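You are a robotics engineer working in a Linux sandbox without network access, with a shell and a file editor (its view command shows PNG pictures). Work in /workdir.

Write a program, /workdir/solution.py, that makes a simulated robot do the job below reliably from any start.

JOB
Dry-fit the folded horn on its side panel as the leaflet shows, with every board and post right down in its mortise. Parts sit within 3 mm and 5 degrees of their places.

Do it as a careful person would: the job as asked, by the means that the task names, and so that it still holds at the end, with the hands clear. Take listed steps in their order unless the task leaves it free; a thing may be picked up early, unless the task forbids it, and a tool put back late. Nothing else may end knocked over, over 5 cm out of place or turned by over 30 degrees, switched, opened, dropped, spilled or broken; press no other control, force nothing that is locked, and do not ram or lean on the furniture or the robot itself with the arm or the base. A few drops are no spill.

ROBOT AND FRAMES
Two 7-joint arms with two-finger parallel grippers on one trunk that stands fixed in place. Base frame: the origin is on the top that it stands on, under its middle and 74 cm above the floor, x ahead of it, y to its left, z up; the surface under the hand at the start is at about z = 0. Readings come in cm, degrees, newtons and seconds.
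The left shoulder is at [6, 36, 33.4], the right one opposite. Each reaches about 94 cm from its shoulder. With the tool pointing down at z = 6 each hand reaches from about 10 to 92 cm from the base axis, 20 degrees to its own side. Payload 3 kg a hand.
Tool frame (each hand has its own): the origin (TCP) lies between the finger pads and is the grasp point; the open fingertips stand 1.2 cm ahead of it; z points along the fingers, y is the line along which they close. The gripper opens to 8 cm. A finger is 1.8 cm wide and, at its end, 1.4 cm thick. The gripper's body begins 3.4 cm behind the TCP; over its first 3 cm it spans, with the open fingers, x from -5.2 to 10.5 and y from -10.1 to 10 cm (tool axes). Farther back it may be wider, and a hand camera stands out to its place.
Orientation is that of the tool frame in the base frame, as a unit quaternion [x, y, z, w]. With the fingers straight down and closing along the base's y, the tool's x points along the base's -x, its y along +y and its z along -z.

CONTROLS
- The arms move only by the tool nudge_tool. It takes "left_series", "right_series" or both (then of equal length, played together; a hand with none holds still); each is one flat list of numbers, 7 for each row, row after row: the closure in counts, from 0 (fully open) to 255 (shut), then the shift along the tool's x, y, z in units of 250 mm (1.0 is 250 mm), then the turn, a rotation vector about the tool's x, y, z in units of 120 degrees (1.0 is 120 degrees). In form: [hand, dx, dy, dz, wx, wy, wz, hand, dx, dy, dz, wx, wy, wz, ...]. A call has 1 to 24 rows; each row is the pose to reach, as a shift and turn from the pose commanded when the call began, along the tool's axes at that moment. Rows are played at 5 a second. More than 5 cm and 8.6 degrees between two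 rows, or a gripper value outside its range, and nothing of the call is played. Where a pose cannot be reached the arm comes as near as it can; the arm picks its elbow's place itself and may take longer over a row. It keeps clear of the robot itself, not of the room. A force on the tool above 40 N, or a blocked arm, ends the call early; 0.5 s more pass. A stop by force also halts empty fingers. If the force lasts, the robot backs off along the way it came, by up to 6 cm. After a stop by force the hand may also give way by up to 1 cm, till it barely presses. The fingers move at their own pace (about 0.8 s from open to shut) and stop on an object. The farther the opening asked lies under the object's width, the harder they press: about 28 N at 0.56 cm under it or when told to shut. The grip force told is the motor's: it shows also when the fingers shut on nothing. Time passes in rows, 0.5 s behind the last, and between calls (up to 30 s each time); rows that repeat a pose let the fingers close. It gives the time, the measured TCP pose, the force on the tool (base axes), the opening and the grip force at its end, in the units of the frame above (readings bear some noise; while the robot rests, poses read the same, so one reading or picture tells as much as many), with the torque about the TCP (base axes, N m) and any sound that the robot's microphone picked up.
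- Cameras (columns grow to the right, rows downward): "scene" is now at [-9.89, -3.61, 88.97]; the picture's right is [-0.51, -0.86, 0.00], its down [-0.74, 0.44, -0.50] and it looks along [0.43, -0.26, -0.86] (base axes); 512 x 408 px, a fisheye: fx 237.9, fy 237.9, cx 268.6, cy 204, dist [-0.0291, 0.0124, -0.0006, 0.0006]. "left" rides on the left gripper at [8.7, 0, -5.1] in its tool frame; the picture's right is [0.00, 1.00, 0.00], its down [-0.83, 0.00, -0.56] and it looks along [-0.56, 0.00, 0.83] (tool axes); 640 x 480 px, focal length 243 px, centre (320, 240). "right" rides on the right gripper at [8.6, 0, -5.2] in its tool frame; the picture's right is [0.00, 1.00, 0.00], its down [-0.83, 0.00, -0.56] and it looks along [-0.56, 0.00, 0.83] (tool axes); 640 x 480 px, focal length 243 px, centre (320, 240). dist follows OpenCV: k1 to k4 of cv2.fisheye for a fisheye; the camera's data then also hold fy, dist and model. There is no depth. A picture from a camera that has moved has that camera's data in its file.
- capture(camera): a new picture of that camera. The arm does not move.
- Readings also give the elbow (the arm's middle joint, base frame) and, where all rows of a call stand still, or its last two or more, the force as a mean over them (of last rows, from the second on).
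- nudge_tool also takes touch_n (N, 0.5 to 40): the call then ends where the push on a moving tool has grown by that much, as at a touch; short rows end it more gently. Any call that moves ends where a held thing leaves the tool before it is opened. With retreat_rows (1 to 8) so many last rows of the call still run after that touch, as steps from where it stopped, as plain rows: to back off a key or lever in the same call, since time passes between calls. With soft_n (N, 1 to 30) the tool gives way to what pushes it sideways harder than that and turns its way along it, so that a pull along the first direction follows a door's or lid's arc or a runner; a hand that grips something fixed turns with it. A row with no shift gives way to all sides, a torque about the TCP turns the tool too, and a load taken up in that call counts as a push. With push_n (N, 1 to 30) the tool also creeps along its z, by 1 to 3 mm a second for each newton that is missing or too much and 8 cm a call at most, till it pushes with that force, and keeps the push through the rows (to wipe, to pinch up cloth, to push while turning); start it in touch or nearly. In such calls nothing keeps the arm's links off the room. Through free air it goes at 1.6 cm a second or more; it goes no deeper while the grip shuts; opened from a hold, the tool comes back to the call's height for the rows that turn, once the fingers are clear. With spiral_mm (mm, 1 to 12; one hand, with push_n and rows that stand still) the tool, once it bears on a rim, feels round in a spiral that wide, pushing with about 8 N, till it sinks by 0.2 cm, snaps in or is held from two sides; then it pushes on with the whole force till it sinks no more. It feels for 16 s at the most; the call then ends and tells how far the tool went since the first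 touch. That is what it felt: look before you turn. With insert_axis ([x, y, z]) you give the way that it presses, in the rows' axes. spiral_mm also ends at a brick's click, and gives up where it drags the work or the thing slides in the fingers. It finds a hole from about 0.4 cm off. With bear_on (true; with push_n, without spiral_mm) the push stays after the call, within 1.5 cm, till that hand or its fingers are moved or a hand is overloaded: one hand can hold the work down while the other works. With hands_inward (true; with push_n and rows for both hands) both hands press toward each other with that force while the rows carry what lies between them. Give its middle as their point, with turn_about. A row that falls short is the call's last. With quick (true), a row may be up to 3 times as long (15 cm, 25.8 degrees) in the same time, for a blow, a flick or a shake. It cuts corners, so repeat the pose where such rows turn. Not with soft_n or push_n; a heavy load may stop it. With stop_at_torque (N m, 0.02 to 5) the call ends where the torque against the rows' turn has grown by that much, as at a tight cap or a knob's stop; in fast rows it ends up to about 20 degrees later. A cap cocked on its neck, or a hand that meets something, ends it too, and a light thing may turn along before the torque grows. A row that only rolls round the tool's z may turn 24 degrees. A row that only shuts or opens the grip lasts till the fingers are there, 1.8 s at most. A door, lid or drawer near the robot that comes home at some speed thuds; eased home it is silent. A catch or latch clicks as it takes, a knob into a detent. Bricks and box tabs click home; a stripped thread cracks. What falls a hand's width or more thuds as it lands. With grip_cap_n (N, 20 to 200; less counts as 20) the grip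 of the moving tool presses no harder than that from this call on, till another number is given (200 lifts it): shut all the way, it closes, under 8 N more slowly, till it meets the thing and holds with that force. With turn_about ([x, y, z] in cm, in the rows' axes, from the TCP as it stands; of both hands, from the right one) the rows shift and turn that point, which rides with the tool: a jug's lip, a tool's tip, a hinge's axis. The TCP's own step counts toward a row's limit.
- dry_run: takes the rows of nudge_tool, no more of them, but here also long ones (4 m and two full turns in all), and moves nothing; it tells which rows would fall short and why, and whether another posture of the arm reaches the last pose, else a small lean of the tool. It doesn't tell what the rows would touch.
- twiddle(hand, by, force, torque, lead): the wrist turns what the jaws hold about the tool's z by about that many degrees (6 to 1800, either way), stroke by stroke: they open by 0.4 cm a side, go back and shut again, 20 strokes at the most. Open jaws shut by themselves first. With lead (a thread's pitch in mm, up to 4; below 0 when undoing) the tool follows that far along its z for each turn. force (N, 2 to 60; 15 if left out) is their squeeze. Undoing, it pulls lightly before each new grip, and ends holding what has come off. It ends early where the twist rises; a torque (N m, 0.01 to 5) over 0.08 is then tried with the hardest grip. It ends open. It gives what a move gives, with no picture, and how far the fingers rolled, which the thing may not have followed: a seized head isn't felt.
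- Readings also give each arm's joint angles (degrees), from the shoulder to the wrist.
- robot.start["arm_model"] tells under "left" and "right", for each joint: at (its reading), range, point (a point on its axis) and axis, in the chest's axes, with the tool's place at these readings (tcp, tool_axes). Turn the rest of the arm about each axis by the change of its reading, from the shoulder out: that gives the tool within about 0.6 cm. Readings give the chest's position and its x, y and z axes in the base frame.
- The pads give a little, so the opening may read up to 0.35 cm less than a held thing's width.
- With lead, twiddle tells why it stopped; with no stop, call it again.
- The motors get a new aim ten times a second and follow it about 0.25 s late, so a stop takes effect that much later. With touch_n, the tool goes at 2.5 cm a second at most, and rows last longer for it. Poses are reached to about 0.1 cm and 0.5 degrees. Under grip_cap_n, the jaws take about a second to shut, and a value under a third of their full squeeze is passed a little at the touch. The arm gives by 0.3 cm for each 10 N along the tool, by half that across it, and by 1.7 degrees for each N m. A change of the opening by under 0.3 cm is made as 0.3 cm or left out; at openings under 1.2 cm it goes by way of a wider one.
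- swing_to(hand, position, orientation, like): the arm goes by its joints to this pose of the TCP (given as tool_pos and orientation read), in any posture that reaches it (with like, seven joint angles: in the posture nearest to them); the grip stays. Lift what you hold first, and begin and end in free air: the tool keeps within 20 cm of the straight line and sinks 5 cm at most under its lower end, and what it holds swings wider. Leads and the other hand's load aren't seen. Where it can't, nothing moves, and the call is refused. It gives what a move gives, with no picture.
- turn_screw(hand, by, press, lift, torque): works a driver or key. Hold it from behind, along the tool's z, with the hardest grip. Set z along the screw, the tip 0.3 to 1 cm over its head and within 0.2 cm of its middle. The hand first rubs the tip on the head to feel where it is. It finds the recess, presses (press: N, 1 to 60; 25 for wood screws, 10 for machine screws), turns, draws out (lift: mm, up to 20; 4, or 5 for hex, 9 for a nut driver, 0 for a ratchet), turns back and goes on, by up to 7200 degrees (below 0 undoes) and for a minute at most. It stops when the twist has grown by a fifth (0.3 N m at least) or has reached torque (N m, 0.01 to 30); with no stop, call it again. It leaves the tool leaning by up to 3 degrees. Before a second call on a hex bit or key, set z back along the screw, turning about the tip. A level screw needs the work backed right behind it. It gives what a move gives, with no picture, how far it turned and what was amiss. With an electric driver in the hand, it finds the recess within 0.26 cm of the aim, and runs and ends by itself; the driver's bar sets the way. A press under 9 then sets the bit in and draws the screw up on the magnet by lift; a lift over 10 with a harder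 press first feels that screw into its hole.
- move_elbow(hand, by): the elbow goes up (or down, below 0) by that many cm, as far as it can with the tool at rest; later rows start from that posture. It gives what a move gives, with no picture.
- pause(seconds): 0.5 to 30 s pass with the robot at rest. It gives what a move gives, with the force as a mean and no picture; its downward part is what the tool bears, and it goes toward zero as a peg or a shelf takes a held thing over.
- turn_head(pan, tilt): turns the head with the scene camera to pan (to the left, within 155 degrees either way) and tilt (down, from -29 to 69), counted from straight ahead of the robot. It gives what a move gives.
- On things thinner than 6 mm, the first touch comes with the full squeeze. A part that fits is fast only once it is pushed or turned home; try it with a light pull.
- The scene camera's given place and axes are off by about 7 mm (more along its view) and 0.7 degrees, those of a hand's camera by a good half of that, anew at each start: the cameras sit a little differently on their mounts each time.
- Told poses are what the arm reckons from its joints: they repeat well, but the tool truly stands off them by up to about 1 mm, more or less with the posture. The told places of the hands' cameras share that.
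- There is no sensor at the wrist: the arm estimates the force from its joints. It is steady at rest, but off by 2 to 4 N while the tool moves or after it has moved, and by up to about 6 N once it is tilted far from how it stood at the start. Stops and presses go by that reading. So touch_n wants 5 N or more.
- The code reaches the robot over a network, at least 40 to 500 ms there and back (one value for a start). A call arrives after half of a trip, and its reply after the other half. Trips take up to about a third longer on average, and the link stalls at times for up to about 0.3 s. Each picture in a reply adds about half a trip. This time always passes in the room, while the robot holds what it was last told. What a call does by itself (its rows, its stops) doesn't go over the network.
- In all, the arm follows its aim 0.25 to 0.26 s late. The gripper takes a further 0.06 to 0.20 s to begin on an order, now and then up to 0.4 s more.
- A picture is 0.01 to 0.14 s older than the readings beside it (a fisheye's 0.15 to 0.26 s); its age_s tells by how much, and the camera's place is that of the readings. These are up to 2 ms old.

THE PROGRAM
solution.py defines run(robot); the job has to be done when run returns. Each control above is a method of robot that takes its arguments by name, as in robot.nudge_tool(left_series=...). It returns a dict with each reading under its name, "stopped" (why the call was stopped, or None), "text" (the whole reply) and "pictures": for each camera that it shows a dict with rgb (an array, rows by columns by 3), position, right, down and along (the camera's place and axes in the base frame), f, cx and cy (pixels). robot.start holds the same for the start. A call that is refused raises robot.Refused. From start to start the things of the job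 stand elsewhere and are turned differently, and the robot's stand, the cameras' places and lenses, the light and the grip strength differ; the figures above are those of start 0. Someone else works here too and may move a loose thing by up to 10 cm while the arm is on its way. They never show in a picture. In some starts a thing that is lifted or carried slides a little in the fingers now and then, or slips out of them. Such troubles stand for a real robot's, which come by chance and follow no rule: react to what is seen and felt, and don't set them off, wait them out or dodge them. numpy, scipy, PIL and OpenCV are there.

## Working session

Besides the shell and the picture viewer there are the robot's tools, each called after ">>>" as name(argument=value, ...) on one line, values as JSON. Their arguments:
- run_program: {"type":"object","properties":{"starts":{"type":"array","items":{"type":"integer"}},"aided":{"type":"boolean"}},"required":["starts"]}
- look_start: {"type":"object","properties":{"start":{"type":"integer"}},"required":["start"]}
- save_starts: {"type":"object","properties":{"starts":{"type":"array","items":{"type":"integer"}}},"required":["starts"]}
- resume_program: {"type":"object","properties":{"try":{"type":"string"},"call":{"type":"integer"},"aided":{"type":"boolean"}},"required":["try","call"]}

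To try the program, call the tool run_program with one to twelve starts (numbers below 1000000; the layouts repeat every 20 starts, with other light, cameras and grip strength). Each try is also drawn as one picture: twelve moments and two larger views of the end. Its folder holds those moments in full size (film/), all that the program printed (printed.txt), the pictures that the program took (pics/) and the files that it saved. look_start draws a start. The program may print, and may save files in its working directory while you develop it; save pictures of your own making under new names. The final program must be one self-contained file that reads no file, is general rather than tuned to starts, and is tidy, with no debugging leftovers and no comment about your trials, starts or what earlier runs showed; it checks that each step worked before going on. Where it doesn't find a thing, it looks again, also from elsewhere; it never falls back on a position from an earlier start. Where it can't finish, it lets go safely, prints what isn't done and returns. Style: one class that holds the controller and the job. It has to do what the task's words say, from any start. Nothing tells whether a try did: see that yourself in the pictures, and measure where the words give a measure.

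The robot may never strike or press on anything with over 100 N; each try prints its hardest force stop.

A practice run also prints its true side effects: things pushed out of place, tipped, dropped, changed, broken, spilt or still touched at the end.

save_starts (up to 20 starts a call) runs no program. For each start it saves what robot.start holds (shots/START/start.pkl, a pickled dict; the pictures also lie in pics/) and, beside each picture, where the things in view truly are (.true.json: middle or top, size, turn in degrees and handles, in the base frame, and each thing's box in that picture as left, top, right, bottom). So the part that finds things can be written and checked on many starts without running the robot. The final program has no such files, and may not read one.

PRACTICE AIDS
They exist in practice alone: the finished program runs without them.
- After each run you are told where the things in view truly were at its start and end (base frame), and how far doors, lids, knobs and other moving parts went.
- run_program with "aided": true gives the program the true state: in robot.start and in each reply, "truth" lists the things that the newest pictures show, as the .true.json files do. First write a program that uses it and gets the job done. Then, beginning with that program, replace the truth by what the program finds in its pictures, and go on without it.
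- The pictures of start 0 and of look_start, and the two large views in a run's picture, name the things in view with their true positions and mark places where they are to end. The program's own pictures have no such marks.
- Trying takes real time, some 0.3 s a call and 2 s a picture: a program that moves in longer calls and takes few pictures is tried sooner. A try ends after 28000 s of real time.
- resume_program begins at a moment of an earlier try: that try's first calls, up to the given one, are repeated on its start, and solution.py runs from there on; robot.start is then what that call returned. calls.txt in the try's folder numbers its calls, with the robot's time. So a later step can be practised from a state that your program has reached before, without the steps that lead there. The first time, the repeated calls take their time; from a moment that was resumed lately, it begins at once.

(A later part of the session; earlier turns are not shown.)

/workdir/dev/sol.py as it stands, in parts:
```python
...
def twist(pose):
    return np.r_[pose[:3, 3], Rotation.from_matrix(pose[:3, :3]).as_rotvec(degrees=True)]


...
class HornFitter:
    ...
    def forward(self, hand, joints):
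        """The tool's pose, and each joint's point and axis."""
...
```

>>> run_program(starts=[40,43,48], aided=true)

```text
start 40: the program ran to its end; ended at 602 s after 359 calls; force stops 0; side effects: none; picture: runs/016_start40/film.png
truly, at the start (base frame, cm): spine board middle [39.0, 11.4, 5.0], turned 0.0 degrees; long divider middle [39.0, 4.2, 5.0], turned 0.0 degrees; medium divider middle [39.0, -48.2, 5.0], turned 0.0 degrees; short divider middle [34.0, -44.6, 5.0], turned 0.0 degrees; deflector board middle [34.0, 0.6, 5.0], turned 0.0 degrees; baffle board middle [39.0, -51.8, 5.0], turned 0.0 degrees; end board middle [39.0, 7.8, 5.0], turned 0.0 degrees; end board middle [39.0, -55.4, 5.0], turned 0.0 degrees; beech brace post middle [46.0, 0.6, 5.0], turned 90.0 degrees; beech brace post middle [46.0, -44.6, 5.0], turned 90.0 degrees; leaflet middle [62.9, -22.7, 13.3], turned -89.0 degrees; mortised side panel middle [39.0, -22.0, 0.8], turned -90.0 degrees; ceramic resistor middle [47.5, 26.0, 1.5], turned -90.0 degrees; red capacitor middle [47.6, 34.0, 2.5], turned -90.0 degrees; ceramic resistor middle [41.8, 26.0, 1.5], turned -90.0 degrees; yellow capacitor middle [41.8, 34.0, 2.2], turned -90.0 degrees
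truly, at the end (base frame, cm): spine board middle [48.9, -22.0, 5.3], turned 90.0 degrees; long divider middle [38.0, -16.0, 5.3], turned 0.0 degrees; medium divider middle [41.3, -19.9, 5.3], turned 5.0 degrees; short divider middle [35.5, -25.6, 5.3], turned 5.0 degrees; deflector board middle [45.1, -32.1, 5.3], turned 44.0 degrees; baffle board middle [29.2, -17.7, 5.3], turned -90.0 degrees; end board middle [39.0, -8.1, 5.3], turned 0.0 degrees; end board middle [39.0, -35.8, 5.3], turned 0.0 degrees; beech brace post middle [33.5, -31.0, 5.3], turned 90.0 degrees; beech brace post middle [42.5, -12.1, 5.3], turned 90.0 degrees; crossover board middle [39.0, 57.0, 2.7], turned -90.0 degrees; leaflet middle [63.8, 57.0, 13.3], turned -90.0 degrees; large copper coil middle [47.0, 79.0, 1.3], turned 90.0 degrees
All boards and posts are down in their mortises.

start 43: the program ran to its end; ended at 568 s after 373 calls; force stops 1, the hardest at 40 N; side effects: none; picture: runs/016_start43/film.png
truly, at the start (base frame, cm): spine board middle [39.0, 26.4, 5.0], turned 0.0 degrees; long divider middle [39.0, 19.2, 5.0], turned 0.0 degrees; medium divider middle [39.0, -33.2, 5.0], turned 0.0 degrees; short divider middle [34.0, -29.6, 5.0], turned 0.0 degrees; deflector board middle [34.0, 15.6, 5.0], turned 0.0 degrees; baffle board middle [39.0, -36.8, 5.0], turned 0.0 degrees; end board middle [39.0, 22.8, 5.0], turned 0.0 degrees; end board middle [39.0, -40.4, 5.0], turned 0.0 degrees; beech brace post middle [46.0, 15.6, 5.0], turned 90.0 degrees; beech brace post middle [46.0, -29.6, 5.0], turned 90.0 degrees; leaflet middle [63.8, -5.1, 13.3], turned -93.0 degrees; ceramic resistor middle [47.5, 41.0, 1.5], turned -90.0 degrees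; red capacitor middle [47.6, 49.0, 2.5], turned -90.0 degrees; ceramic resistor middle [41.8, 41.0, 1.5], turned -90.0 degrees; yellow capacitor middle [41.9, 49.0, 2.2], turned -90.0 degrees; mortised side panel middle [39.0, -7.0, 0.8], turned -90.0 degrees
truly, at the end (base frame, cm): spine board middle [48.9, -7.0, 5.3], turned -90.0 degrees; long divider middle [37.9, -1.0, 5.3], turned 0.0 degrees; medium divider middle [41.3, -4.9, 5.3], turned 5.0 degrees; short divider middle [35.5, -10.6, 5.3], turned 5.0 degrees; deflector board middle [45.1, -17.1, 5.3], turned 45.0 degrees; baffle board middle [29.2, -2.7, 5.3], turned -90.0 degrees; end board middle [39.1, 6.8, 5.3], turned 0.0 degrees; end board middle [39.0, -20.9, 5.3], turned 0.0 degrees; beech brace post middle [42.5, 2.9, 5.3], turned 90.0 degrees; beech brace post middle [33.5, -16.0, 5.3], turned 89.0 degrees; blue capacitor middle [36.0, 49.0, 2.0], turned -90.0 degrees; yellow capacitor middle [41.9, 49.0, 2.2], turned -90.0 degrees; cartridge fuse middle [30.3, 49.0, 1.8], turned -90.0 degrees; crossover board middle [39.0, 72.0, 2.7], turned -90.0 degrees; red capacitor middle [47.6, 49.0, 2.5], turned -90.0 degrees; leaflet middle [63.9, 72.0, 13.3], turned -90.0 degrees
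All boards and posts are down in their mortises.
[543s #96] STOP right travel stopped in row 4 (right hand): the arm was blocked; the commanded pose

start 48: the program ran to its end; ended at 570 s after 364 calls; force stops 0; side effects: none; picture: runs/016_start48/film.png
truly, at the start (base frame, cm): spine board middle [39.0, 6.4, 5.0], turned 0.0 degrees; long divider middle [39.0, -0.8, 5.0], turned 0.0 degrees; medium divider middle [39.0, -53.2, 5.0], turned 0.0 degrees; short divider middle [34.0, -49.6, 5.0], turned 0.0 degrees; deflector board middle [34.0, -4.4, 5.0], turned 0.0 degrees; baffle board middle [39.0, -56.8, 5.0], turned 0.0 degrees; end board middle [39.0, 2.8, 5.0], turned 0.0 degrees; end board middle [39.0, -60.4, 5.0], turned 0.0 degrees; beech brace post middle [46.0, -4.4, 5.0], turned 90.0 degrees; beech brace post middle [46.0, -49.6, 5.0], turned 90.0 degrees; leaflet middle [63.4, -28.1, 13.3], turned -90.0 degrees; ceramic resistor middle [47.5, 21.0, 1.5], turned -90.0 degrees; ceramic resistor middle [41.8, 21.0, 1.5], turned -90.0 degrees; mortised side panel middle [39.0, -27.0, 0.8], turned -90.0 degrees; red capacitor middle [47.6, 29.0, 2.5], turned -90.0 degrees; yellow capacitor middle [41.9, 29.0, 2.2], turned -90.0 degrees
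truly, at the end (base frame, cm): spine board middle [48.8, -27.0, 5.3], turned 90.0 degrees; long divider middle [37.9, -21.1, 5.3], turned 0.0 degrees; medium divider middle [41.3, -24.9, 5.3], turned 5.0 degrees; short divider middle [35.4, -30.6, 5.3], turned 5.0 degrees; deflector board middle [45.1, -37.1, 5.3], turned 46.0 degrees; baffle board middle [29.1, -22.7, 5.3], turned -90.0 degrees; end board middle [39.0, -13.2, 5.3], turned 0.0 degrees; end board middle [38.9, -40.8, 5.3], turned 0.0 degrees; beech brace post middle [33.5, -36.0, 5.3], turned 89.0 degrees; beech brace post middle [42.5, -17.1, 5.3], turned 90.0 degrees; crossover board middle [39.0, 52.0, 2.7], turned -90.0 degrees; large copper coil middle [47.0, 74.0, 1.3], turned 90.0 degrees; leaflet middle [63.8, 52.0, 13.3], turned -90.0 degrees
All boards and posts are down in their mortises.
```

```bash
cd /workdir; grep -v "truth\|in hand\|carry" runs/016_start43/notes.txt | tail -42 | cut -c1-230; grep -h "tuck\|joints" runs/016_start4[08]/notes.txt | cut -c1-230
```

```text
[454s #78] joints right bring [ 32.7 -14.6  21.5 157.4   9.   36.6 -51.6] [  3.92 -33.71  65.9 ]
[455s #78] tuck right [ 32.7 -14.6  21.5 157.4   9.   36.6 -51.6] [ 53.4 -13.8  -0.7 157.8  -0.2  36.  -45.1] [ 0.02 -0.01 -0.02 -0.11 -0.21  0.05] 1.3 None
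[464s #81] insert 0 0 [ 0.05 -0.03 -0.    0.09  0.1  -0.21] [-3.9, -4.8, 10.5]
[472s #82] inspect baffle right [-0.02 -0.03  0.03 -0.09  0.    0.  ] 0.97
[476s #83] inspect end board right [-0.19  0.03  0.05  0.11  0.    0.  ] 0.87
[484s #84] plan end board right (0, 0, (0.0), 0, 2.7)
[497s #87] insert 0 0 [ 0.01  0.07 -0.01  0.04  0.   -0.  ] [-2.7, -0.8, 7.5]
[505s #88] inspect end board right [0.06 0.02 0.03 0.08 0.   0.  ] 0.93
[508s #88] joints right travel [ 26.5 -11.6 -33.  149.1  -9.2  65.9   0.8] [  8.41 -39.81  65.68]
[508s #89] inspect end board right [-0.03 -0.04  0.07  0.11  0.    0.  ] 0.92
[510s #89] joints right close_in [ 24.1  -8.2 -35.7 167.8 -15.4  19.4   3.4] [  9.9  -39.51  65.59]
[512s #89] joints right close_in [ 27.6  -2.3 -36.9 167.7  -6.9  14.1  -2.4] [ 12.98 -37.9   65.21]
[513s #89] joints right close_in [ 27.6  -2.3 -36.9 167.7  -7.   14.2  -2.3] [ 12.98 -37.9   65.21]
[515s #89] joints right close_in [ 26.6   5.9 -29.2 166.5  17.1   8.7 -19.1] [ 17.1  -34.91  64.08]
[516s #89] joints right close_in [ 26.7   5.9 -29.2 166.5  17.1   8.7 -19.1] [ 17.1  -34.91  64.08]
[516s #90] plan end board right (180, 180, (0.0), 0, 2.7)
[519s #90] joints right bring [ 29.9  -8.2 -42.4 167.7 -17.   18.9   4.1] [ 10.1  -40.11  65.51]
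[522s #90] joints right bring [ 43.4  -1.7 -20.4 163.3  -4.3  18.5  27. ] [ 12.9  -33.4   65.21]
[529s #93] insert 0 0 [-0.07 -0.03 -0.02  0.06  0.11 -0.  ] [-1.2, 1.1, 9.1]
[535s #93] joints right withdraw [ 43.  -19.3 -20.1 161.2 -11.6  37.7  33.2] [  5.6  -40.19  65.81]
[537s #93] joints right travel [ 47.3  -6.5 -26.5 145.2   6.6  64.   17.3] [ 11.31 -35.71  65.59]
[537s #94] inspect end board right [-0.03  0.    0.1   0.06  0.    0.  ] 0.83
[539s #94] joints right travel [ 35.6  -9.2 -34.8 134.8  -4.4  77.5   4.1] [ 10.11 -38.9   65.7 ]
[540s #95] joints right travel [ 42.5 -10.4 -32.8 141.4  -1.2  71.8  12. ] [  9.79 -38.51  65.7 ]
[543s #96] joints right travel [ 29.4 -29.7 -28.2 155.3 -12.9  68.3  12.8] [ -0.2  -44.    64.39]
[543s #96] STOP right travel stopped in row 4 (right hand): the arm was blocked; the commanded pose is now the measured one
[554s #100] joints right park [ 34.1 -25.  -23.6  98.4  -9.8 104.5   9.9] [  2.49 -42.4   65.21]
[556s #100] tuck right [ 34.1 -25.  -23.6  98.4  -9.8 104.5   9.9] [  0.  -22.3   0.   98.9   0.  103.2  -0.1] [ 0.04 -0.01 -0.03  0.   -0.23 -0.11] 1.7 None
[560s #100] joints left travel [ -8.7  -4.3  25.1 131.2   8.8  77.2  12.2] [11.61 33.3  65.51]
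[561s #101] joints left travel [-11.7  -9.4  20.6 141.5   7.2  72.2   4.4] [ 8.99 33.72 65.81]
[563s #102] joints left travel [ -3.1  -2.   29.1 133.8  12.1  71.3  19.6] [12.29 32.28 65.2 ]
[564s #103] joints left travel [ -5.2 -27.3  27.4 153.4  18.5  66.9   8.5] [-1.6  31.48 64.81]
[564s #104] check end board [ 0.16 -0.02  0.08 -0.1 ] 0.84
[564s #104] check spine [ 0.    0.02  0.05 -0.1 ] 0.79
[564s #104] check long divider [-0.09 -0.03  0.04 -0.1 ] 0.93
[564s #104] check deflector [ 0.05 -0.01  0.13 -0.04] 0.93
[564s #104] check end board [-0.03  0.    0.06 -0.05] 0.91
[564s #104] check baffle [ 0.01 -0.06  0.07  0.05] 0.93
[564s #104] check post [ 0.05  0.04  0.06 -0.  ] 0.86
[564s #104] check medium divider [-0.01 -0.01  0.06  0.  ] 0.89
[564s #104] check short divider [-0.08 -0.    0.06  0.11] 0.88
[564s #104] check post [ 0.04  0.06  0.13 -0.  ] 0.8
[5s #0] tuck left [-18.2 -30.3 -18.6 136.9  -9.4  72.2   8.5] [-38.6 -28.4  -1.1 137.   -0.7  71.5   0.6] [-0.01  0.    0.02 -0.15  0.07  0.01] 1.4 None
[40s #6] joints left travel [ 29.8  31.8  40.2 103.6 -25.4  53.7  20.5] [22.49 20.5  56.91]
[43s #7] joints left travel [ 45.7  63.2  30.7  44.8 -24.8 102.    6.7] [24.91 10.61 41.3 ]
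[46s #8] joints left travel [ 25.3  41.2  44.3  91.2 -38.3  67.1 -41.3] [26.38 20.   53.31]
[48s #8] tuck left [ 25.3  41.2  44.3  91.2 -38.3  67.1 -41.3] [ 58.6  32.2   1.8  93.1  -9.8  59.3 -56.6] [ 0.03 -0.01  0.02  0.16 -0.16 -0.01] 2.1 None
[62s #11] joints left travel [ 53.6   6.7 -22.2 118.6  15.1  77.6  24.6] [15.19 28.82 63.9 ]
[64s #12] joints left travel [ 50.8  -1.3 -23.8 132.7  10.9  71.3  21.4] [12.89 32.81 65.2 ]
[66s #13] joints left travel [ 59.8  11.6 -21.1 117.2  19.9  73.3  29. ] [15.49 25.5  62.79]
[84s #19] joints left park [ 18.5 -44.8 -45.7 135.3 -30.9  80.5  27.8] [-9.4  47.41 59.9 ]
[86s #19] tuck left [ 18.5 -44.8 -45.7 135.3 -30.9  80.5  27.8] [-38.8 -28.5  -0.9 137.1  -0.6  71.5   0.5] [-0.   -0.07  0.03 -0.11 -0.04  0.23] 2.5 None
[128s #22] joints right travel [ 18.2   5.5  22.6 129.4  10.5  65.6  25.5] [ 15.09 -29.71  64.12]
[131s #22] tuck right [ 18.2   5.5  22.6 129.4  10.5  65.6  25.5] [ 38.5   5.1   2.3 129.3  12.4  65.8  24.1] [ 0.02  0.02  0.08  0.09  0.24 -0.02] 2.3 None
[207s #34] joints right travel [ 25.2  -9.5 -42.5 146.5 -13.7  65.6  -6.9] [  9.09 -40.68  65.61]
[209s #35] joints right close_in [ 26.3  -6.3 -50.3 164.8 -13.5  19.6 -11. ] [ 10.4  -40.89  65.39]
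[211s #35] joints right close_in [ 31.6   0.6 -51.2 164.6   3.2  14.9 -22.6] [ 14.11 -38.6   64.91]
[212s #35] joints right close_in [ 31.6   0.7 -51.2 164.6   3.2  14.9 -22.6] [ 14.11 -38.6   64.91]
[214s #35] joints right close_in [ 23.9   9.4 -36.5 162.3  31.   11.5 -42.6] [ 18.7  -35.69  63.49]
[216s #35] joints right close_in [ 24.    9.4 -36.5 162.3  31.   11.5 -42.5] [ 18.7  -35.69  63.49]
[219s #36] joints right bring [ 33.5  -6.3 -57.9 164.6 -15.3  19.3  -9.7] [ 10.59 -41.29  65.3 ]
[222s #36] joints right bring [ 49.7   1.5 -24.3 159.6   2.8  18.6  18.1] [ 14.02 -31.78  64.81]
[225s #37] joints right bring [ 47.8   8.2 -20.6 157.7  12.6  14.5  10.4] [ 16.3  -29.02  63.59]
[226s #38] joints right insert [ 47.7   8.4 -20.4 157.7  13.   14.3  10.1] [ 16.4  -28.88  63.5 ]
[228s #38] joints right insert [ 47.5   8.7 -20.2 157.6  13.5  14.1   9.9] [ 16.51 -28.68  63.52]
[236s #39] joints right withdraw [ 48.8   0.5 -24.3 158.4   1.3  20.7  18.6] [ 13.69 -32.4   64.88]
[237s #39] joints right withdraw [ 45.2 -15.  -22.3 157.3  -9.3  36.5  26.3] [  7.6  -38.79  65.89]
[239s #39] joints right travel [ 47.8  -1.8 -26.4 140.1   7.2  65.5  12.4] [ 13.01 -33.7   65.22]
[242s #40] joints right travel [ 26.8 -21.9 -42.  156.2 -19.8  67.2   2.5] [  3.   -43.71  65.03]
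[245s #41] joints right close_in [ 25.7 -13.5 -50.7 170.6 -30.1  20.4   4.8] [  6.69 -42.82  65.3 ]
[248s #41] joints right close_in [ 31.9  -6.9 -54.6 170.8 -22.3  13.9  -0.2] [ 10.4  -41.19  65.29]
[249s #41] joints right close_in [ 31.9  -6.9 -54.6 170.8 -22.3  13.9  -0.3] [ 10.4  -41.19  65.29]
[251s #41] joints right close_in [ 42.    5.9 -48.2 168.8  33.4   8.5 -38.8] [ 16.6  -34.7   64.31]
[252s #41] joints right close_in [ 42.2   6.1 -48.4 168.8  33.1   8.4 -38.6] [ 16.71 -34.71  64.22]
[255s #42] joints right bring [ 36.9 -16.4 -64.6 169.5 -40.6  22.8  12. ] [  6.11 -45.3   64.7 ]
[258s #42] joints right bring [ 59.   -6.6 -44.9 168.  -15.6  16.9  25.2] [ 12.09 -37.2   65.5 ]
[261s #43] joints right bring [ 65.5   2.3 -44.6 167.6   8.2  10.5   8.9] [ 14.22 -31.9   64.7 ]
[263s #44] joints right insert [ 65.3   2.7 -43.9 167.5   9.7  10.3   7.9] [ 14.29 -31.6   64.7 ]
[264s #44] joints right insert [ 64.9   3.4 -42.8 167.4  12.2  10.    6.1] [ 14.4  -31.19  64.6 ]
[266s #44] joints right insert [ 61.7   5.9 -37.1 166.5  21.2   9.3  -0.6] [ 14.99 -29.71  64.21]
[268s #45] joints right withdraw [ 61.8   5.7 -37.2 166.7  21.1   8.9  -0.4] [ 15.01 -29.79  64.22]
[269s #45] joints right withdraw [ 60.6   6.  -35.8 166.4  23.4   9.3  -1.9] [ 15.1  -29.68  64.08]
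[271s #45] joints right withdraw [ 57.2  -9.3 -44.2 168.  -19.2  19.5  27.7] [ 11.19 -38.5   65.51]
[273s #45] joints right withdraw [ 50.5 -29.5 -37.8 166.1 -27.4  40.7  33.9] [  3.6 -46.8  64.1]
[275s #45] joints right travel [ 62.  -19.7 -46.8 153.7  -8.3  64.5  20.8] [  8.8  -43.61  65.09]
[278s #46] joints right travel [ 82.7   7.9 -36.9 130.6  25.2  63.8  30.3] [ 12.3  -25.78  63.8 ]
[280s #47] joints right close_in [ 85.4  11.2 -31.  144.9  13.4  25.9  43.2] [ 11.3  -23.3   62.99]
[282s #47] joints right close_in [ 83.5  14.6 -28.3 144.5  17.7  23.5  40.1] [ 11.61 -21.5   62.19]
[283s #47] joints right close_in [ 83.5  14.6 -28.3 144.5  17.7  23.5  40.1] [ 11.61 -21.5   62.19]
[285s #47] joints right close_in [ 80.3  19.1 -23.9 143.5  22.9  20.2  36.3] [ 12.31 -19.3   60.8 ]
[287s #47] joints right close_in [ 80.3  19.1 -23.9 143.5  22.9  20.2  36.3] [ 12.31 -19.3   60.8 ]
[290s #48] joints right bring [ 84.3  11.4 -29.9 145.   13.3  25.6  43.3] [ 11.41 -23.22  63.01]
[292s #48] joints right bring [ 68.8 -25.1 -55.4 157.9 -30.9  41.3   7.2] [  9.   -47.    64.01]
[294s #48] tuck right [ 68.8 -25.1 -55.4 157.9 -30.9  41.3   7.2] [ 18.  -15.4   0.4 159.1   0.7  36.3 -15.7] [ 0.01 -0.   -0.   -0.16 -0.1   0.06] 2.4 None
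[358s #58] joints left travel [ 11.8  24.8  35.2 108.5 -19.5  77.1  -3.6] [24.   27.41 59.31]
[360s #59] joints left close_in [  7.2  22.1  32.9 130.  -22.1  33.2  -2.9] [23.61 29.31 60.12]
[362s #59] joints left close_in [  8.8  24.8  30.8 129.6 -24.7  31.1  -1.1] [24.78 28.79 59.11]
[363s #59] joints left close_in [  8.8  24.8  30.8 129.6 -24.7  31.1  -1.1] [24.78 28.79 59.11]
[365s #59] joints left close_in [ 11.2  28.5  27.8 128.7 -28.   28.5   1.2] [26.31 28.09 57.72]
[367s #59] joints left close_in [ 11.2  28.5  27.8 128.7 -28.   28.4   1.2] [26.31 28.09 57.72]
[370s #60] joints left bring [  5.9  22.8  34.1 129.8 -23.6  33.2  -1.9] [23.99 29.49 59.91]
[373s #60] joints left bring [ 43.2  52.5  32.8  81.1 -31.5  55.8  23.7] [24.32 12.7  47.1 ]
[376s #61] joints left bring [ 44.   54.8  31.6  80.6 -32.3  53.9  24. ] [24.49 12.1  45.91]
[378s #62] joints left insert [ 44.   54.9  31.6  80.5 -32.3  53.8  24. ] [24.5  12.09 45.81]
[379s #62] joints left insert [ 44.   55.   31.6  80.5 -32.3  53.7  24.1] [24.5  12.09 45.81]
[382s #62] joints left insert [ 44.3  55.7  31.1  80.3 -32.6  53.   24.2] [24.6  11.91 45.41]
[383s #63] joints left withdraw [ 44.3  55.8  31.1  80.3 -32.5  53.1  24.1] [24.61 11.91 45.3 ]
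[385s #63] joints left withdraw [ 44.3  55.8  31.1  80.2 -32.5  53.1  24.1] [24.61 11.91 45.3 ]
[387s #63] joints left withdraw [ 43.3  51.4  32.6  81.3 -30.6  56.4  23.3] [24.1  12.79 47.7 ]
[388s #63] joints left withdraw [ 42.1  44.9  34.9  80.5 -27.1  63.2  21.5] [22.9  14.3  51.01]
[390s #63] joints left travel [ 50.   57.   32.8  54.9 -23.8  88.9  16.8] [21.99  9.9  44.8 ]
[411s #65] tuck right [ -9.5 -11.2 -14.7 151.7   0.3  54.1  11.2] [-23.3 -10.7  -0.6 151.7   3.6  54.    8.8] [-0.    0.04  0.05 -0.17 -0.18  0.13] 1.3 None
[428s #67] joints right bring [ 10.7  -0.2  34.9 141.7   0.3  38.9  37. ] [ 11.69 -30.09  65.  ]
[429s #67] tuck right [ 10.7  -0.2  34.9 141.7   0.3  38.9  37. ] [ 10.6   0.   34.9 141.5   0.2  38.9  37.4] [ 0.02  0.   -0.01 -0.06  0.18 -0.04] 1.9 None
[432s #67] joints right bring [ 26.2  29.1  28.5 120.  -23.   36.5  70.6] [ 23.7  -22.89  57.5 ]
[434s #68] joints right bring [ 27.8  32.2  26.4 119.4 -25.1  34.1  71.9] [ 24.7  -21.99  56.2 ]
[436s #69] joints right insert [ 27.9  32.4  26.3 119.3 -25.2  34.   72. ] [ 24.8  -21.9   56.09]
[437s #69] joints right insert [ 28.   32.4  26.2 119.5 -25.3  33.8  72.2] [ 24.8  -21.9   56.09]
[440s #69] joints right insert [ 28.7  33.6  25.5 118.9 -25.9  33.3  72.6] [ 25.09 -21.51  55.6 ]
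[441s #70] joints right withdraw [ 28.8  33.6  25.4 118.8 -25.9  33.5  72.7] [ 25.09 -21.51  55.6 ]
[443s #70] joints right withdraw [ 28.8  33.6  25.4 118.8 -25.9  33.5  72.7] [ 25.09 -21.51  55.6 ]
[445s #70] joints right withdraw [ 26.4  28.1  28.5 119.8 -21.8  37.7  69.8] [ 23.31 -22.98  57.9 ]
[447s #70] joints right withdraw [ 23.1  18.4  33.  119.4 -13.9  46.4  64.6] [ 19.41 -25.41  61.19]
[448s #70] joints right travel [ 14.8  28.9  39.  106.5   2.   65.7  51.7] [ 24.9  -25.7   58.01]
[459s #71] joints left travel [  2.4   1.1  29.1 137.4  13.9  64.   23.1] [13.59 31.71 64.91]
[461s #72] joints left close_in [  2.9   4.3  32.3 154.1  -6.3  22.4  40.9] [15.11 31.08 64.41]
[463s #72] joints left close_in [  4.2   8.6  29.5 153.6 -13.1  19.4  45.8] [17.5  31.1  63.61]
[464s #72] joints left close_in [  4.2   8.6  29.5 153.6 -13.1  19.4  45.8] [17.5  31.1  63.61]
[466s #72] joints left close_in [  5.5  14.5  25.9 152.3 -23.9  15.9  53.7] [20.68 30.99 62.09]
[468s #72] joints left close_in [  5.3  14.5  26.  152.4 -23.8  15.6  53.6] [20.68 30.99 62.09]
[470s #73] joints left bring [ -0.3   4.9  35.1 154.   -7.7  22.2  41.9] [15.41 31.29 64.29]
[475s #73] joints left bring [ 28.1  32.5  39.2 119.1 -32.1  39.2  -1.4] [23.29 20.79 56.61]
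[477s #74] joints left bring [ 29.8  35.9  36.4 117.8 -34.6  37.3  -0.5] [24.3  19.91 55.1 ]
[479s #75] joints left insert [ 29.9  36.   36.4 117.8 -34.6  37.2  -0.5] [24.31 19.8  55.1 ]
[480s #75] joints left insert [ 30.   36.3  36.1 117.5 -34.8  37.2  -0.4] [24.4  19.69 54.89]
[483s #75] joints left insert [ 30.7  37.1  35.3 117.4 -35.7  36.2   0.2] [24.59 19.4  54.51]
[485s #76] joints left withdraw [ 30.6  37.1  35.3 117.5 -35.6  36.2   0. ] [24.6 19.5 54.6]
[486s #76] joints left withdraw [ 30.6  37.1  35.3 117.5 -35.6  36.2   0. ] [24.6 19.5 54.6]
[489s #76] joints left withdraw [ 27.4  31.7  39.5 118.8 -31.   39.8  -2.9] [23.1  21.2  56.91]
[490s #76] joints left withdraw [ 22.1  22.5  46.4 118.6 -21.8  47.3  -8.8] [19.91 23.91 60.4 ]
[492s #76] joints left travel [ 36.9  35.1  39.4  95.6 -27.6  83.5  -4.4] [21.61 17.82 55.62]
[496s #77] joints left travel [  8.2   4.2  27.  134.   13.8  63.6  27.1] [15.  30.9 64.4]
[498s #78] joints left close_in [ 10.8   7.   28.2 149.9  -8.   24.2  46.4] [16.2  30.09 63.91]
[500s #78] joints left close_in [ 12.1  10.9  25.8 149.5 -13.   21.3  49.9] [18.23 29.7  63.  ]
[501s #78] joints left close_in [ 12.1  10.9  25.8 149.5 -13.   21.3  49.9] [18.23 29.7  63.  ]
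[503s #78] joints left close_in [ 12.7  16.2  23.6 148.4 -21.1  17.9  55.8] [20.98 29.29 61.61]
[504s #78] joints left close_in [ 12.6  16.2  23.6 148.5 -21.1  17.8  55.7] [20.98 29.29 61.61]
[507s #79] joints left bring [  8.1   7.6  30.5 150.   -9.4  23.9  47.3] [16.5  30.32 63.81]
[510s #79] joints left bring [ 21.   24.3  30.4 127.7 -22.   32.8  67.9] [22.69 25.12 59.31]
[513s #80] joints left bring [ 23.7  28.4  27.7 125.9 -25.   30.7  70.3] [24.1  23.9  57.69]
[514s #81] joints left insert [ 23.8  28.5  27.6 125.9 -25.   30.7  70.4] [24.09 23.81 57.69]
[515s #81] joints left insert [ 24.   28.8  27.4 125.6 -25.2  30.6  70.5] [24.23 23.7  57.58]
[518s #81] joints left insert [ 24.9  29.9  26.5 125.  -26.   30.5  71.1] [24.51 23.3  57.11]
[520s #82] joints left withdraw [ 24.7  29.7  26.5 125.3 -26.   30.1  71. ] [24.49 23.38 57.19]
[522s #82] joints left withdraw [ 24.8  29.9  26.5 125.1 -26.   30.3  71. ] [24.61 23.39 57.12]
[524s #82] joints left withdraw [ 20.6  24.2  31.7 126.3 -21.9  34.9  68.2] [22.61 25.21 59.41]
[525s #82] joints left withdraw [ 16.5  14.1  37.  125.9 -12.2  43.5  61.6] [18.1  27.21 62.51]
[527s #82] joints left travel [ 10.7  24.6  39.9 112.6   4.2  64.7  47.9] [23.58 27.29 59.51]
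[577s #92] joints right travel [ -9.   -4.5  25.4 131.2   8.7  77.   12.6] [ 11.39 -33.29  65.51]
[579s #93] joints right travel [ -4.2  -2.3  29.9 133.8  12.2  71.2  19.7] [ 12.19 -32.3   65.3 ]
[581s #94] joints right travel [-11.3  -9.3  20.2 141.2   7.   72.4   4.9] [  9.   -33.71  65.81]
[583s #95] joints right travel [ -5.1 -27.2  27.  153.2  18.3  67.    8.7] [ -1.6  -31.6   64.91]
[591s #96] joints left travel [ -2.6   7.4  35.4 119.    9.3  76.3  29.5] [17.   31.71 63.9 ]
[593s #97] joints left travel [ -5.8  -1.5  32.5 132.8  12.3  71.5  20.4] [12.62 32.2  65.18]
[595s #98] joints left travel [  3.7  13.3  37.5 117.9   8.7  70.7  37.6] [19.31 30.11 62.61]
[597s #99] joints left travel [ -0.4 -13.3  39.8 140.   19.7  63.8  27.1] [ 4.9  30.68 65.6 ]
[4s #0] joints left park [-11.2 -31.7 -24.3 136.8 -13.   73.   11.4] [-4.71 37.4  64.2 ]
[6s #0] tuck left [-11.2 -31.7 -24.3 136.8 -13.   73.   11.4] [-38.9 -28.5  -1.  137.1  -0.3  71.3   0.6] [-0.03  0.    0.02  0.15 -0.07 -0.24] 1.6 None
[38s #6] joints left travel [ 35.2  38.4  38.7  93.3 -27.1  58.1  19.9] [23.19 17.59 54.21]
[40s #7] joints left travel [ 47.5  60.8  32.3  50.4 -24.3  99.5   9.9] [23.71 10.2  42.7 ]
[43s #8] joints left travel [ 31.6  46.6  42.9  81.9 -39.7  71.  -41.7] [26.09 17.   50.7 ]
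[45s #8] tuck left [ 31.6  46.6  42.9  81.9 -39.7  71.  -41.7] [ 60.9  38.2   1.8  83.   -9.6  63.5 -56.7] [-0.02 -0.03 -0.04  0.23 -0.06 -0.11] 2.0 None
[57s #11] joints left travel [ 55.   11.  -20.2 113.3  18.   77.9  27.2] [16.2  26.49 62.9 ]
[59s #12] joints left travel [ 53.1   2.8 -21.4 128.3  14.6  71.   24. ] [13.89 30.4  64.58]
[76s #19] joints left park [ 19.4 -46.7 -46.  147.3 -32.7  72.8  32.5] [-10.01  47.91  59.19]
[79s #19] tuck left [ 19.4 -46.7 -46.  147.3 -32.7  72.8  32.5] [-32.4 -32.1  -0.8 149.4  -0.4  63.4   4.4] [-0.03 -0.04  0.02 -0.   -0.23  0.02] 2.3 None
[121s #22] joints right travel [ 13.9   0.2  22.1 135.7  11.   64.7  21. ] [ 12.8  -31.11  64.99]
[124s #22] tuck right [ 13.9   0.2  22.1 135.7  11.   64.7  21. ] [ 14.    0.4  22.1 135.4  10.9  64.9  21.2] [-0.01  0.03 -0.02  0.14 -0.13  0.11] 2.2 None
[125s #22] joints right travel [ 22.1  19.2  25.7 115.2  11.3  64.8  41.7] [ 20.81 -26.1   60.8 ]
[140s #24] tuck right [ 16.9  -2.7  16.1 145.1   1.8  37.6 -17.5] [ 33.4  -2.6  -0.2 145.1  -0.2  37.5 -15.7] [ 0.    0.05  0.03  0.16  0.11 -0.05] 1.2 None
[143s #24] tuck right [ 24.4  -5.4 -13.1 148.4  -1.6  36.8 -77.5] [ 15.2  -5.3  -3.8 148.4  -0.2  36.9 -78.4] [ 0.07 -0.01  0.03  0.11 -0.05  0.02] 1.2 None
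[163s #28] tuck right [ 18.5   7.   14.3 129.1  -7.1  68.9  -7.7] [ 26.3   6.9   6.2 129.1  -6.2  68.7  -8.6] [-0.01 -0.04 -0.02 -0.13 -0.07 -0.01] 1.1 None
[198s #34] joints right travel [  9.8  -5.4 -33.1 143.6 -13.8  64.9 -13.7] [ 10.61 -39.81  65.51]
[200s #35] joints right close_in [ 14.8  -2.2 -43.3 161.2  -4.6  20.6 -24.1] [ 12.11 -40.19  65.2 ]
[202s #35] joints right close_in [ 15.6   3.6 -41.2 160.8   7.9  16.7 -33. ] [ 15.4  -38.99  64.49]
[203s #35] joints right close_in [ 15.6   3.6 -41.2 160.8   7.9  16.7 -33. ] [ 15.4  -38.99  64.49]
[205s #35] joints right close_in [ 11.9   8.9 -34.4 159.7  20.6  13.9 -42.1] [ 18.3  -38.2   63.61]
[206s #35] joints right close_in [ 11.9   8.9 -34.4 159.7  20.7  14.  -42.1] [ 18.3  -38.2   63.61]
[208s #36] joints right bring [ 14.5  -3.8 -43.7 161.2  -7.4  21.8 -22.2] [ 11.19 -40.59  65.3 ]
[230s #40] joints right travel [ 14.9 -17.7 -37.1 153.8 -19.9  66.4  -6.2] [  4.02 -41.69  65.5 ]
[232s #41] joints right close_in [ 13.8 -11.5 -46.1 169.5 -24.7  20.4  -8.2] [  6.8  -41.88  65.52]
[234s #41] joints right close_in [ 19.3  -5.  -49.1 169.6 -16.   14.3 -14. ] [ 10.5  -41.01  65.4 ]
[235s #41] joints right close_in [ 19.3  -5.  -49.1 169.6 -16.1  14.3 -14. ] [ 10.5  -41.01  65.4 ]
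[237s #41] joints right close_in [ 21.3   5.3 -39.9 168.3  22.9   8.4 -41. ] [ 16.49 -37.62  64.3 ]
[238s #41] joints right close_in [ 21.2   5.2 -39.8 168.3  23.    8.5 -41.2] [ 16.49 -37.62  64.3 ]
[241s #42] joints right bring [ 21.6 -12.5 -55.4 169.  -30.4  20.9  -4.3] [  6.41 -43.09  65.32]
[244s #42] joints right bring [ 36.7  -9.5 -31.7 171.8 -17.3  17.1  16.7] [  9.99 -38.39  65.72]
[246s #43] joints right bring [ 38.9  -5.7 -32.8 171.7 -13.4  13.6  14.1] [ 11.73 -37.1   65.49]
[247s #44] joints right insert [ 39.1  -5.4 -32.9 171.7 -13.   13.3  13.8] [ 11.89 -36.99  65.51]
[248s #44] joints right insert [ 39.6  -4.9 -33.  171.6 -12.1  13.   13.3] [ 12.11 -36.82  65.5 ]
[251s #44] joints right insert [ 41.8  -2.  -33.4 171.3  -7.2  10.7  10.6] [ 13.3 -35.5  65.2]
[252s #45] joints right withdraw [ 41.6  -2.1 -33.4 171.4  -7.1  10.6  10.4] [ 13.27 -35.6   65.19]
[254s #45] joints right withdraw [ 41.6  -2.1 -33.4 171.3  -7.4  10.6  10.7] [ 13.27 -35.6   65.19]
[256s #45] joints right withdraw [ 36.4 -15.8 -32.7 171.6 -22.3  23.5  20.5] [  7.09 -40.7   65.69]
[257s #45] joints right withdraw [ 33.1 -32.1 -27.9 169.8 -22.4  41.4  21.4] [ -0.8  -45.    64.01]
[259s #45] joints right travel [ 41.  -18.2 -32.4 155.2  -7.5  65.4  11.8] [  6.4 -41.5  65.6]
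[274s #48] joints right bring [ 47.5 -22.2 -40.2 160.6 -23.3  39.1  -6.5] [  5.82 -44.1   65.01]
[276s #48] tuck right [ 47.5 -22.2 -40.2 160.6 -23.3  39.1  -6.5] [ 11.1 -17.7   0.2 161.6  -0.5  35.9 -22.8] [-0.03  0.05 -0.    0.28 -0.09 -0.01] 1.9 None
[336s #58] joints left travel [ 19.1  30.9  32.9  98.6 -19.7  81.4  -0.7] [25.5  24.52 57.01]
[338s #59] joints left close_in [ 13.6  26.7  31.4 122.5 -22.9  36.5   0.9] [24.89 26.99 58.49]
[340s #59] joints left close_in [ 15.   29.2  29.7 122.1 -24.8  34.6   2.3] [25.92 26.51 57.47]
[341s #59] joints left close_in [ 15.   29.1  29.7 122.1 -24.8  34.6   2.3] [25.92 26.51 57.47]
[343s #59] joints left close_in [ 16.8  32.5  27.3 121.4 -27.3  32.1   3.9] [27.1  25.69 56.09]
[344s #59] joints left close_in [ 16.9  32.4  27.2 121.4 -27.4  32.1   4. ] [27.1  25.69 56.09]
[346s #60] joints left bring [ 13.9  26.7  31.  122.6 -22.7  36.3   0.8] [24.91 26.9  58.51]
[350s #60] joints left bring [ 51.3  61.5  30.2  61.7 -29.2  63.7  20.8] [22.19  9.09 42.21]
[352s #61] joints left bring [ 51.9  63.9  29.4  60.9 -29.6  61.9  20.8] [22.31  8.7  40.79]
[354s #62] joints left insert [ 52.   64.   29.3  60.9 -29.6  61.8  20.8] [22.31  8.7  40.79]
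[355s #62] joints left insert [ 51.9  64.   29.3  61.1 -29.6  61.6  20.8] [22.31  8.7  40.79]
[358s #62] joints left insert [ 52.2  65.1  28.9  60.5 -29.7  61.1  20.7] [22.3  8.5 40.1]
[359s #63] joints left withdraw [ 52.1  64.9  28.9  60.6 -29.6  61.2  20.7] [22.29  8.49 40.28]
[361s #63] joints left withdraw [ 52.   64.9  29.1  60.7 -29.5  61.   20.7] [22.3   8.61 40.3 ]
[363s #63] joints left withdraw [ 51.5  60.7  29.9  61.6 -28.2  64.2  20.3] [22.11  9.1  42.63]
[364s #63] joints left withdraw [ 51.3  55.   31.1  59.9 -25.9  71.2  19.3] [21.4   9.99 45.68]
[365s #63] joints left travel [ 51.4  54.8  30.9  60.3 -26.1  71.3  19.5] [21.31  9.98 45.89]
[399s #67] joints right bring [ 13.3  -5.8  27.8 148.2   5.4  37.2  29.4] [  9.1 -31.3  65.6]
[401s #67] tuck right [ 13.3  -5.8  27.8 148.2   5.4  37.2  29.4] [ 33.8  -5.    7.1 148.1   1.3  37.   32.6] [-0.01  0.02 -0.    0.05 -0.05 -0.09] 1.6 None
[428s #71] joints left travel [  6.2   5.8  30.7 132.2  13.3  63.9  29.1] [15.69 30.7  64.09]
[430s #72] joints left close_in [  9.9   8.9  30.2 147.7  -9.8  25.   49. ] [17.1  29.89 63.5 ]
[431s #72] joints left close_in [ 11.5  12.7  27.6 147.2 -14.6  22.3  52.4] [19.02 29.39 62.6 ]
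[433s #72] joints left close_in [ 11.5  12.7  27.6 147.2 -14.6  22.3  52.4] [19.02 29.39 62.6 ]
[435s #72] joints left close_in [ 12.5  17.8  25.1 146.2 -22.1  19.1  57.8] [21.59 29.   61.21]
[436s #72] joints left close_in [ 12.6  17.7  25.  146.2 -22.2  19.2  57.8] [21.59 29.   61.21]
[439s #73] joints left bring [  7.7   9.5  32.1 147.7 -11.1  24.8  49.8] [17.4  30.02 63.4 ]
[442s #73] joints left bring [ 29.1  30.4  44.2 107.5 -25.8  52.9  -4.4] [21.6  20.7  57.71]
[445s #73] tuck left [ 29.1  30.4  44.2 107.5 -25.8  52.9  -4.4] [ 67.2  22.8   2.1 108.5  -1.3  49.1 -19.9] [-0.03 -0.01 -0.01 -0.2   0.06 -0.  ] 2.1 None
[501s #83] joints left park [  8.2 -38.  -39.4 135.8 -23.5  76.8  21.2] [-7.49 43.18 62.19]
[503s #83] tuck left [  8.2 -38.  -39.4 135.8 -23.5  76.8  21.2] [-38.7 -28.5  -1.1 137.2  -0.5  71.2   0.3] [-0.02 -0.02  0.01  0.08 -0.22  0.12] 2.1 None
[508s #83] joints right travel [  2.3   0.8 -34.1 137.7 -13.2  64.1 -22.9] [ 13.52 -40.31  64.9 ]
[510s #84] joints right close_in [  2.    4.5 -37.2 154.4   7.   22.4 -40.9] [ 15.19 -40.7   64.4 ]
[511s #84] joints right close_in [  0.2   9.  -33.7 153.8  14.9  19.5 -46.6] [ 17.7  -40.51  63.51]
[512s #84] joints right close_in [  0.2   9.  -33.7 153.8  14.8  19.5 -46.5] [ 17.7  -40.51  63.51]
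[514s #84] joints right close_in [ -2.3  14.9 -28.8 152.3  26.   16.3 -54.7] [ 20.9  -40.62  62.09]
[516s #84] joints right close_in [ -2.4  14.9 -28.7 152.3  26.1  16.4 -55. ] [ 20.9  -40.62  62.09]
[518s #85] joints right bring [  4.4   5.1 -39.2 154.3   8.5  22.2 -41.9] [ 15.59 -40.51  64.3 ]
[522s #85] joints right bring [ 13.1  -5.  -24.6 167.9  -6.1  17.1  -5.4] [ 11.39 -38.3   65.51]
[524s #86] joints right bring [ 16.1   1.9 -23.2 167.4   5.5  11.2 -12.3] [ 15.2  -36.71  64.69]
[525s #87] joints right insert [ 16.1   2.3 -22.9 167.4   6.3  10.9 -12.9] [ 15.39 -36.58  64.72]
[526s #87] joints right insert [ 16.    2.6 -22.6 167.3   7.1  10.7 -13.4] [ 15.62 -36.59  64.6 ]
[529s #87] joints right insert [ 15.1   4.8 -20.2 166.8  12.8   9.  -17.6] [ 16.71 -35.99  64.19]
[531s #88] joints right withdraw [ 15.2   4.7 -20.3 167.   12.4   8.9 -17.3] [ 16.71 -36.11  64.29]
[532s #88] joints right withdraw [ 15.2   4.7 -20.2 167.1  12.5   8.8 -17.3] [ 16.71 -36.11  64.29]
[534s #88] joints right withdraw [ 12.9  -7.8 -24.1 168.4  -9.   19.   -2.5] [  9.9 -38.6  65.7]
[536s #88] joints right withdraw [ 11.  -26.3 -22.9 166.6 -15.5  38.9   2.6] [ -0.41 -40.5   65.11]
[537s #88] joints right travel [ 15.7 -10.6 -23.  149.4  -6.9  65.4  -1.1] [  8.51 -38.61  65.89]
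[539s #89] joints right travel [  7.5  -0.6 -30.8 127.4 -10.1  76.9 -18.5] [ 13.19 -39.3   65.08]
[541s #90] joints right travel [ 10.2  -7.2 -26.7 138.9 -10.2  72.3 -10.1] [ 10.   -39.1   65.72]
[542s #91] joints right travel [  3.5 -23.  -33.4 148.9 -20.5  66.2 -15. ] [  0.29 -40.91  65.21]
[555s #96] tuck right [ 18.7 -23.1 -13.1  98.8  -5.2 103.5   5.3] [  0.2 -22.1  -0.2  98.8  -0.1 103.4   0.1] [0.   0.01 0.02 0.   0.   0.  ] 1.4 None
[560s #96] joints left travel [  0.7  13.   37.2 113.4   8.2  76.2  35.5] [19.5  30.78 62.7 ]
[561s #97] joints left travel [ -3.3   3.4  35.3 128.2  12.2  71.   26. ] [14.8  31.71 64.61]
[563s #98] joints left travel [  5.7  20.7  40.8 110.6   5.2  71.3  44.7] [22.41 28.9  60.81]
[565s #99] joints left travel [  1.6  -6.2  42.6 134.1  16.6  62.6  34.6] [ 8.4  30.29 65.51]
```

```bash
cd /workdir/dev; cat > t_sw.py <<'PY'
import re,glob
from t_plan import *
j=HornFitter(R); out=[]
for f in glob.glob('/workdir/runs/016*/notes.txt'):
    for l in open(f):
        if ' tuck ' in l:
            h=l.split()[3]; a,b=[np.array(x.split(),float) for x in re.findall(r'\[([-\d. ]+)\]',l)[:2]]
            p0=j.forward(h,a)[0]; D=np.array([np.r_[(j.forward(h,a+(b-a)*s)[0]-p0)[:3,3],twist(inv(p0)@j.forward(h,a+(b-a)*s)[0])[3:]] for s in np.linspace(0,1,11)])
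            out.append((abs(a[2]-b[2]),D[np.abs(D).argmax(0),range(6)]))
for d,x in sorted(out,key=lambda o:o[0])[4::2]: print(round(d),x)
PY
python3 t_sw.py
```

```text
9 [-0.02 -0.05  0.02 -0.07  0.05  0.16]
12 [ 0.06 -0.03  0.08  0.04  0.    0.17]
13 [-0.11 -0.1  -0.1   0.1   0.3   0.19]
14 [-0.01 -0.02 -0.06 -0.06 -0.03 -0.18]
16 [ 0.03 -0.06  0.15  0.03 -0.1   0.28]
18 [-0.06 -0.06  0.25 -0.46 -0.19  0.08]
21 [ 0.04  0.09  0.06  0.32 -0.23  0.03]
22 [-0.03 -0.13  0.13  0.13 -0.15 -0.07]
24 [-0.49  0.13  0.53  0.31 -0.68  0.03]
38 [-0.53  0.21 -1.46  0.91  1.38  0.46]
39 [-0.72 -0.35  1.9  -0.81 -1.64 -0.22]
40 [ 0.22  0.09  0.77  0.52 -0.71 -0.05]
42 [-0.56  0.51 -2.12 -0.44  2.7   0.53]
43 [ 0.54  0.55 -2.42 -2.57  1.15 -0.8 ]
45 [-0.8  -0.27  2.68 -0.83 -2.23 -0.18]
```

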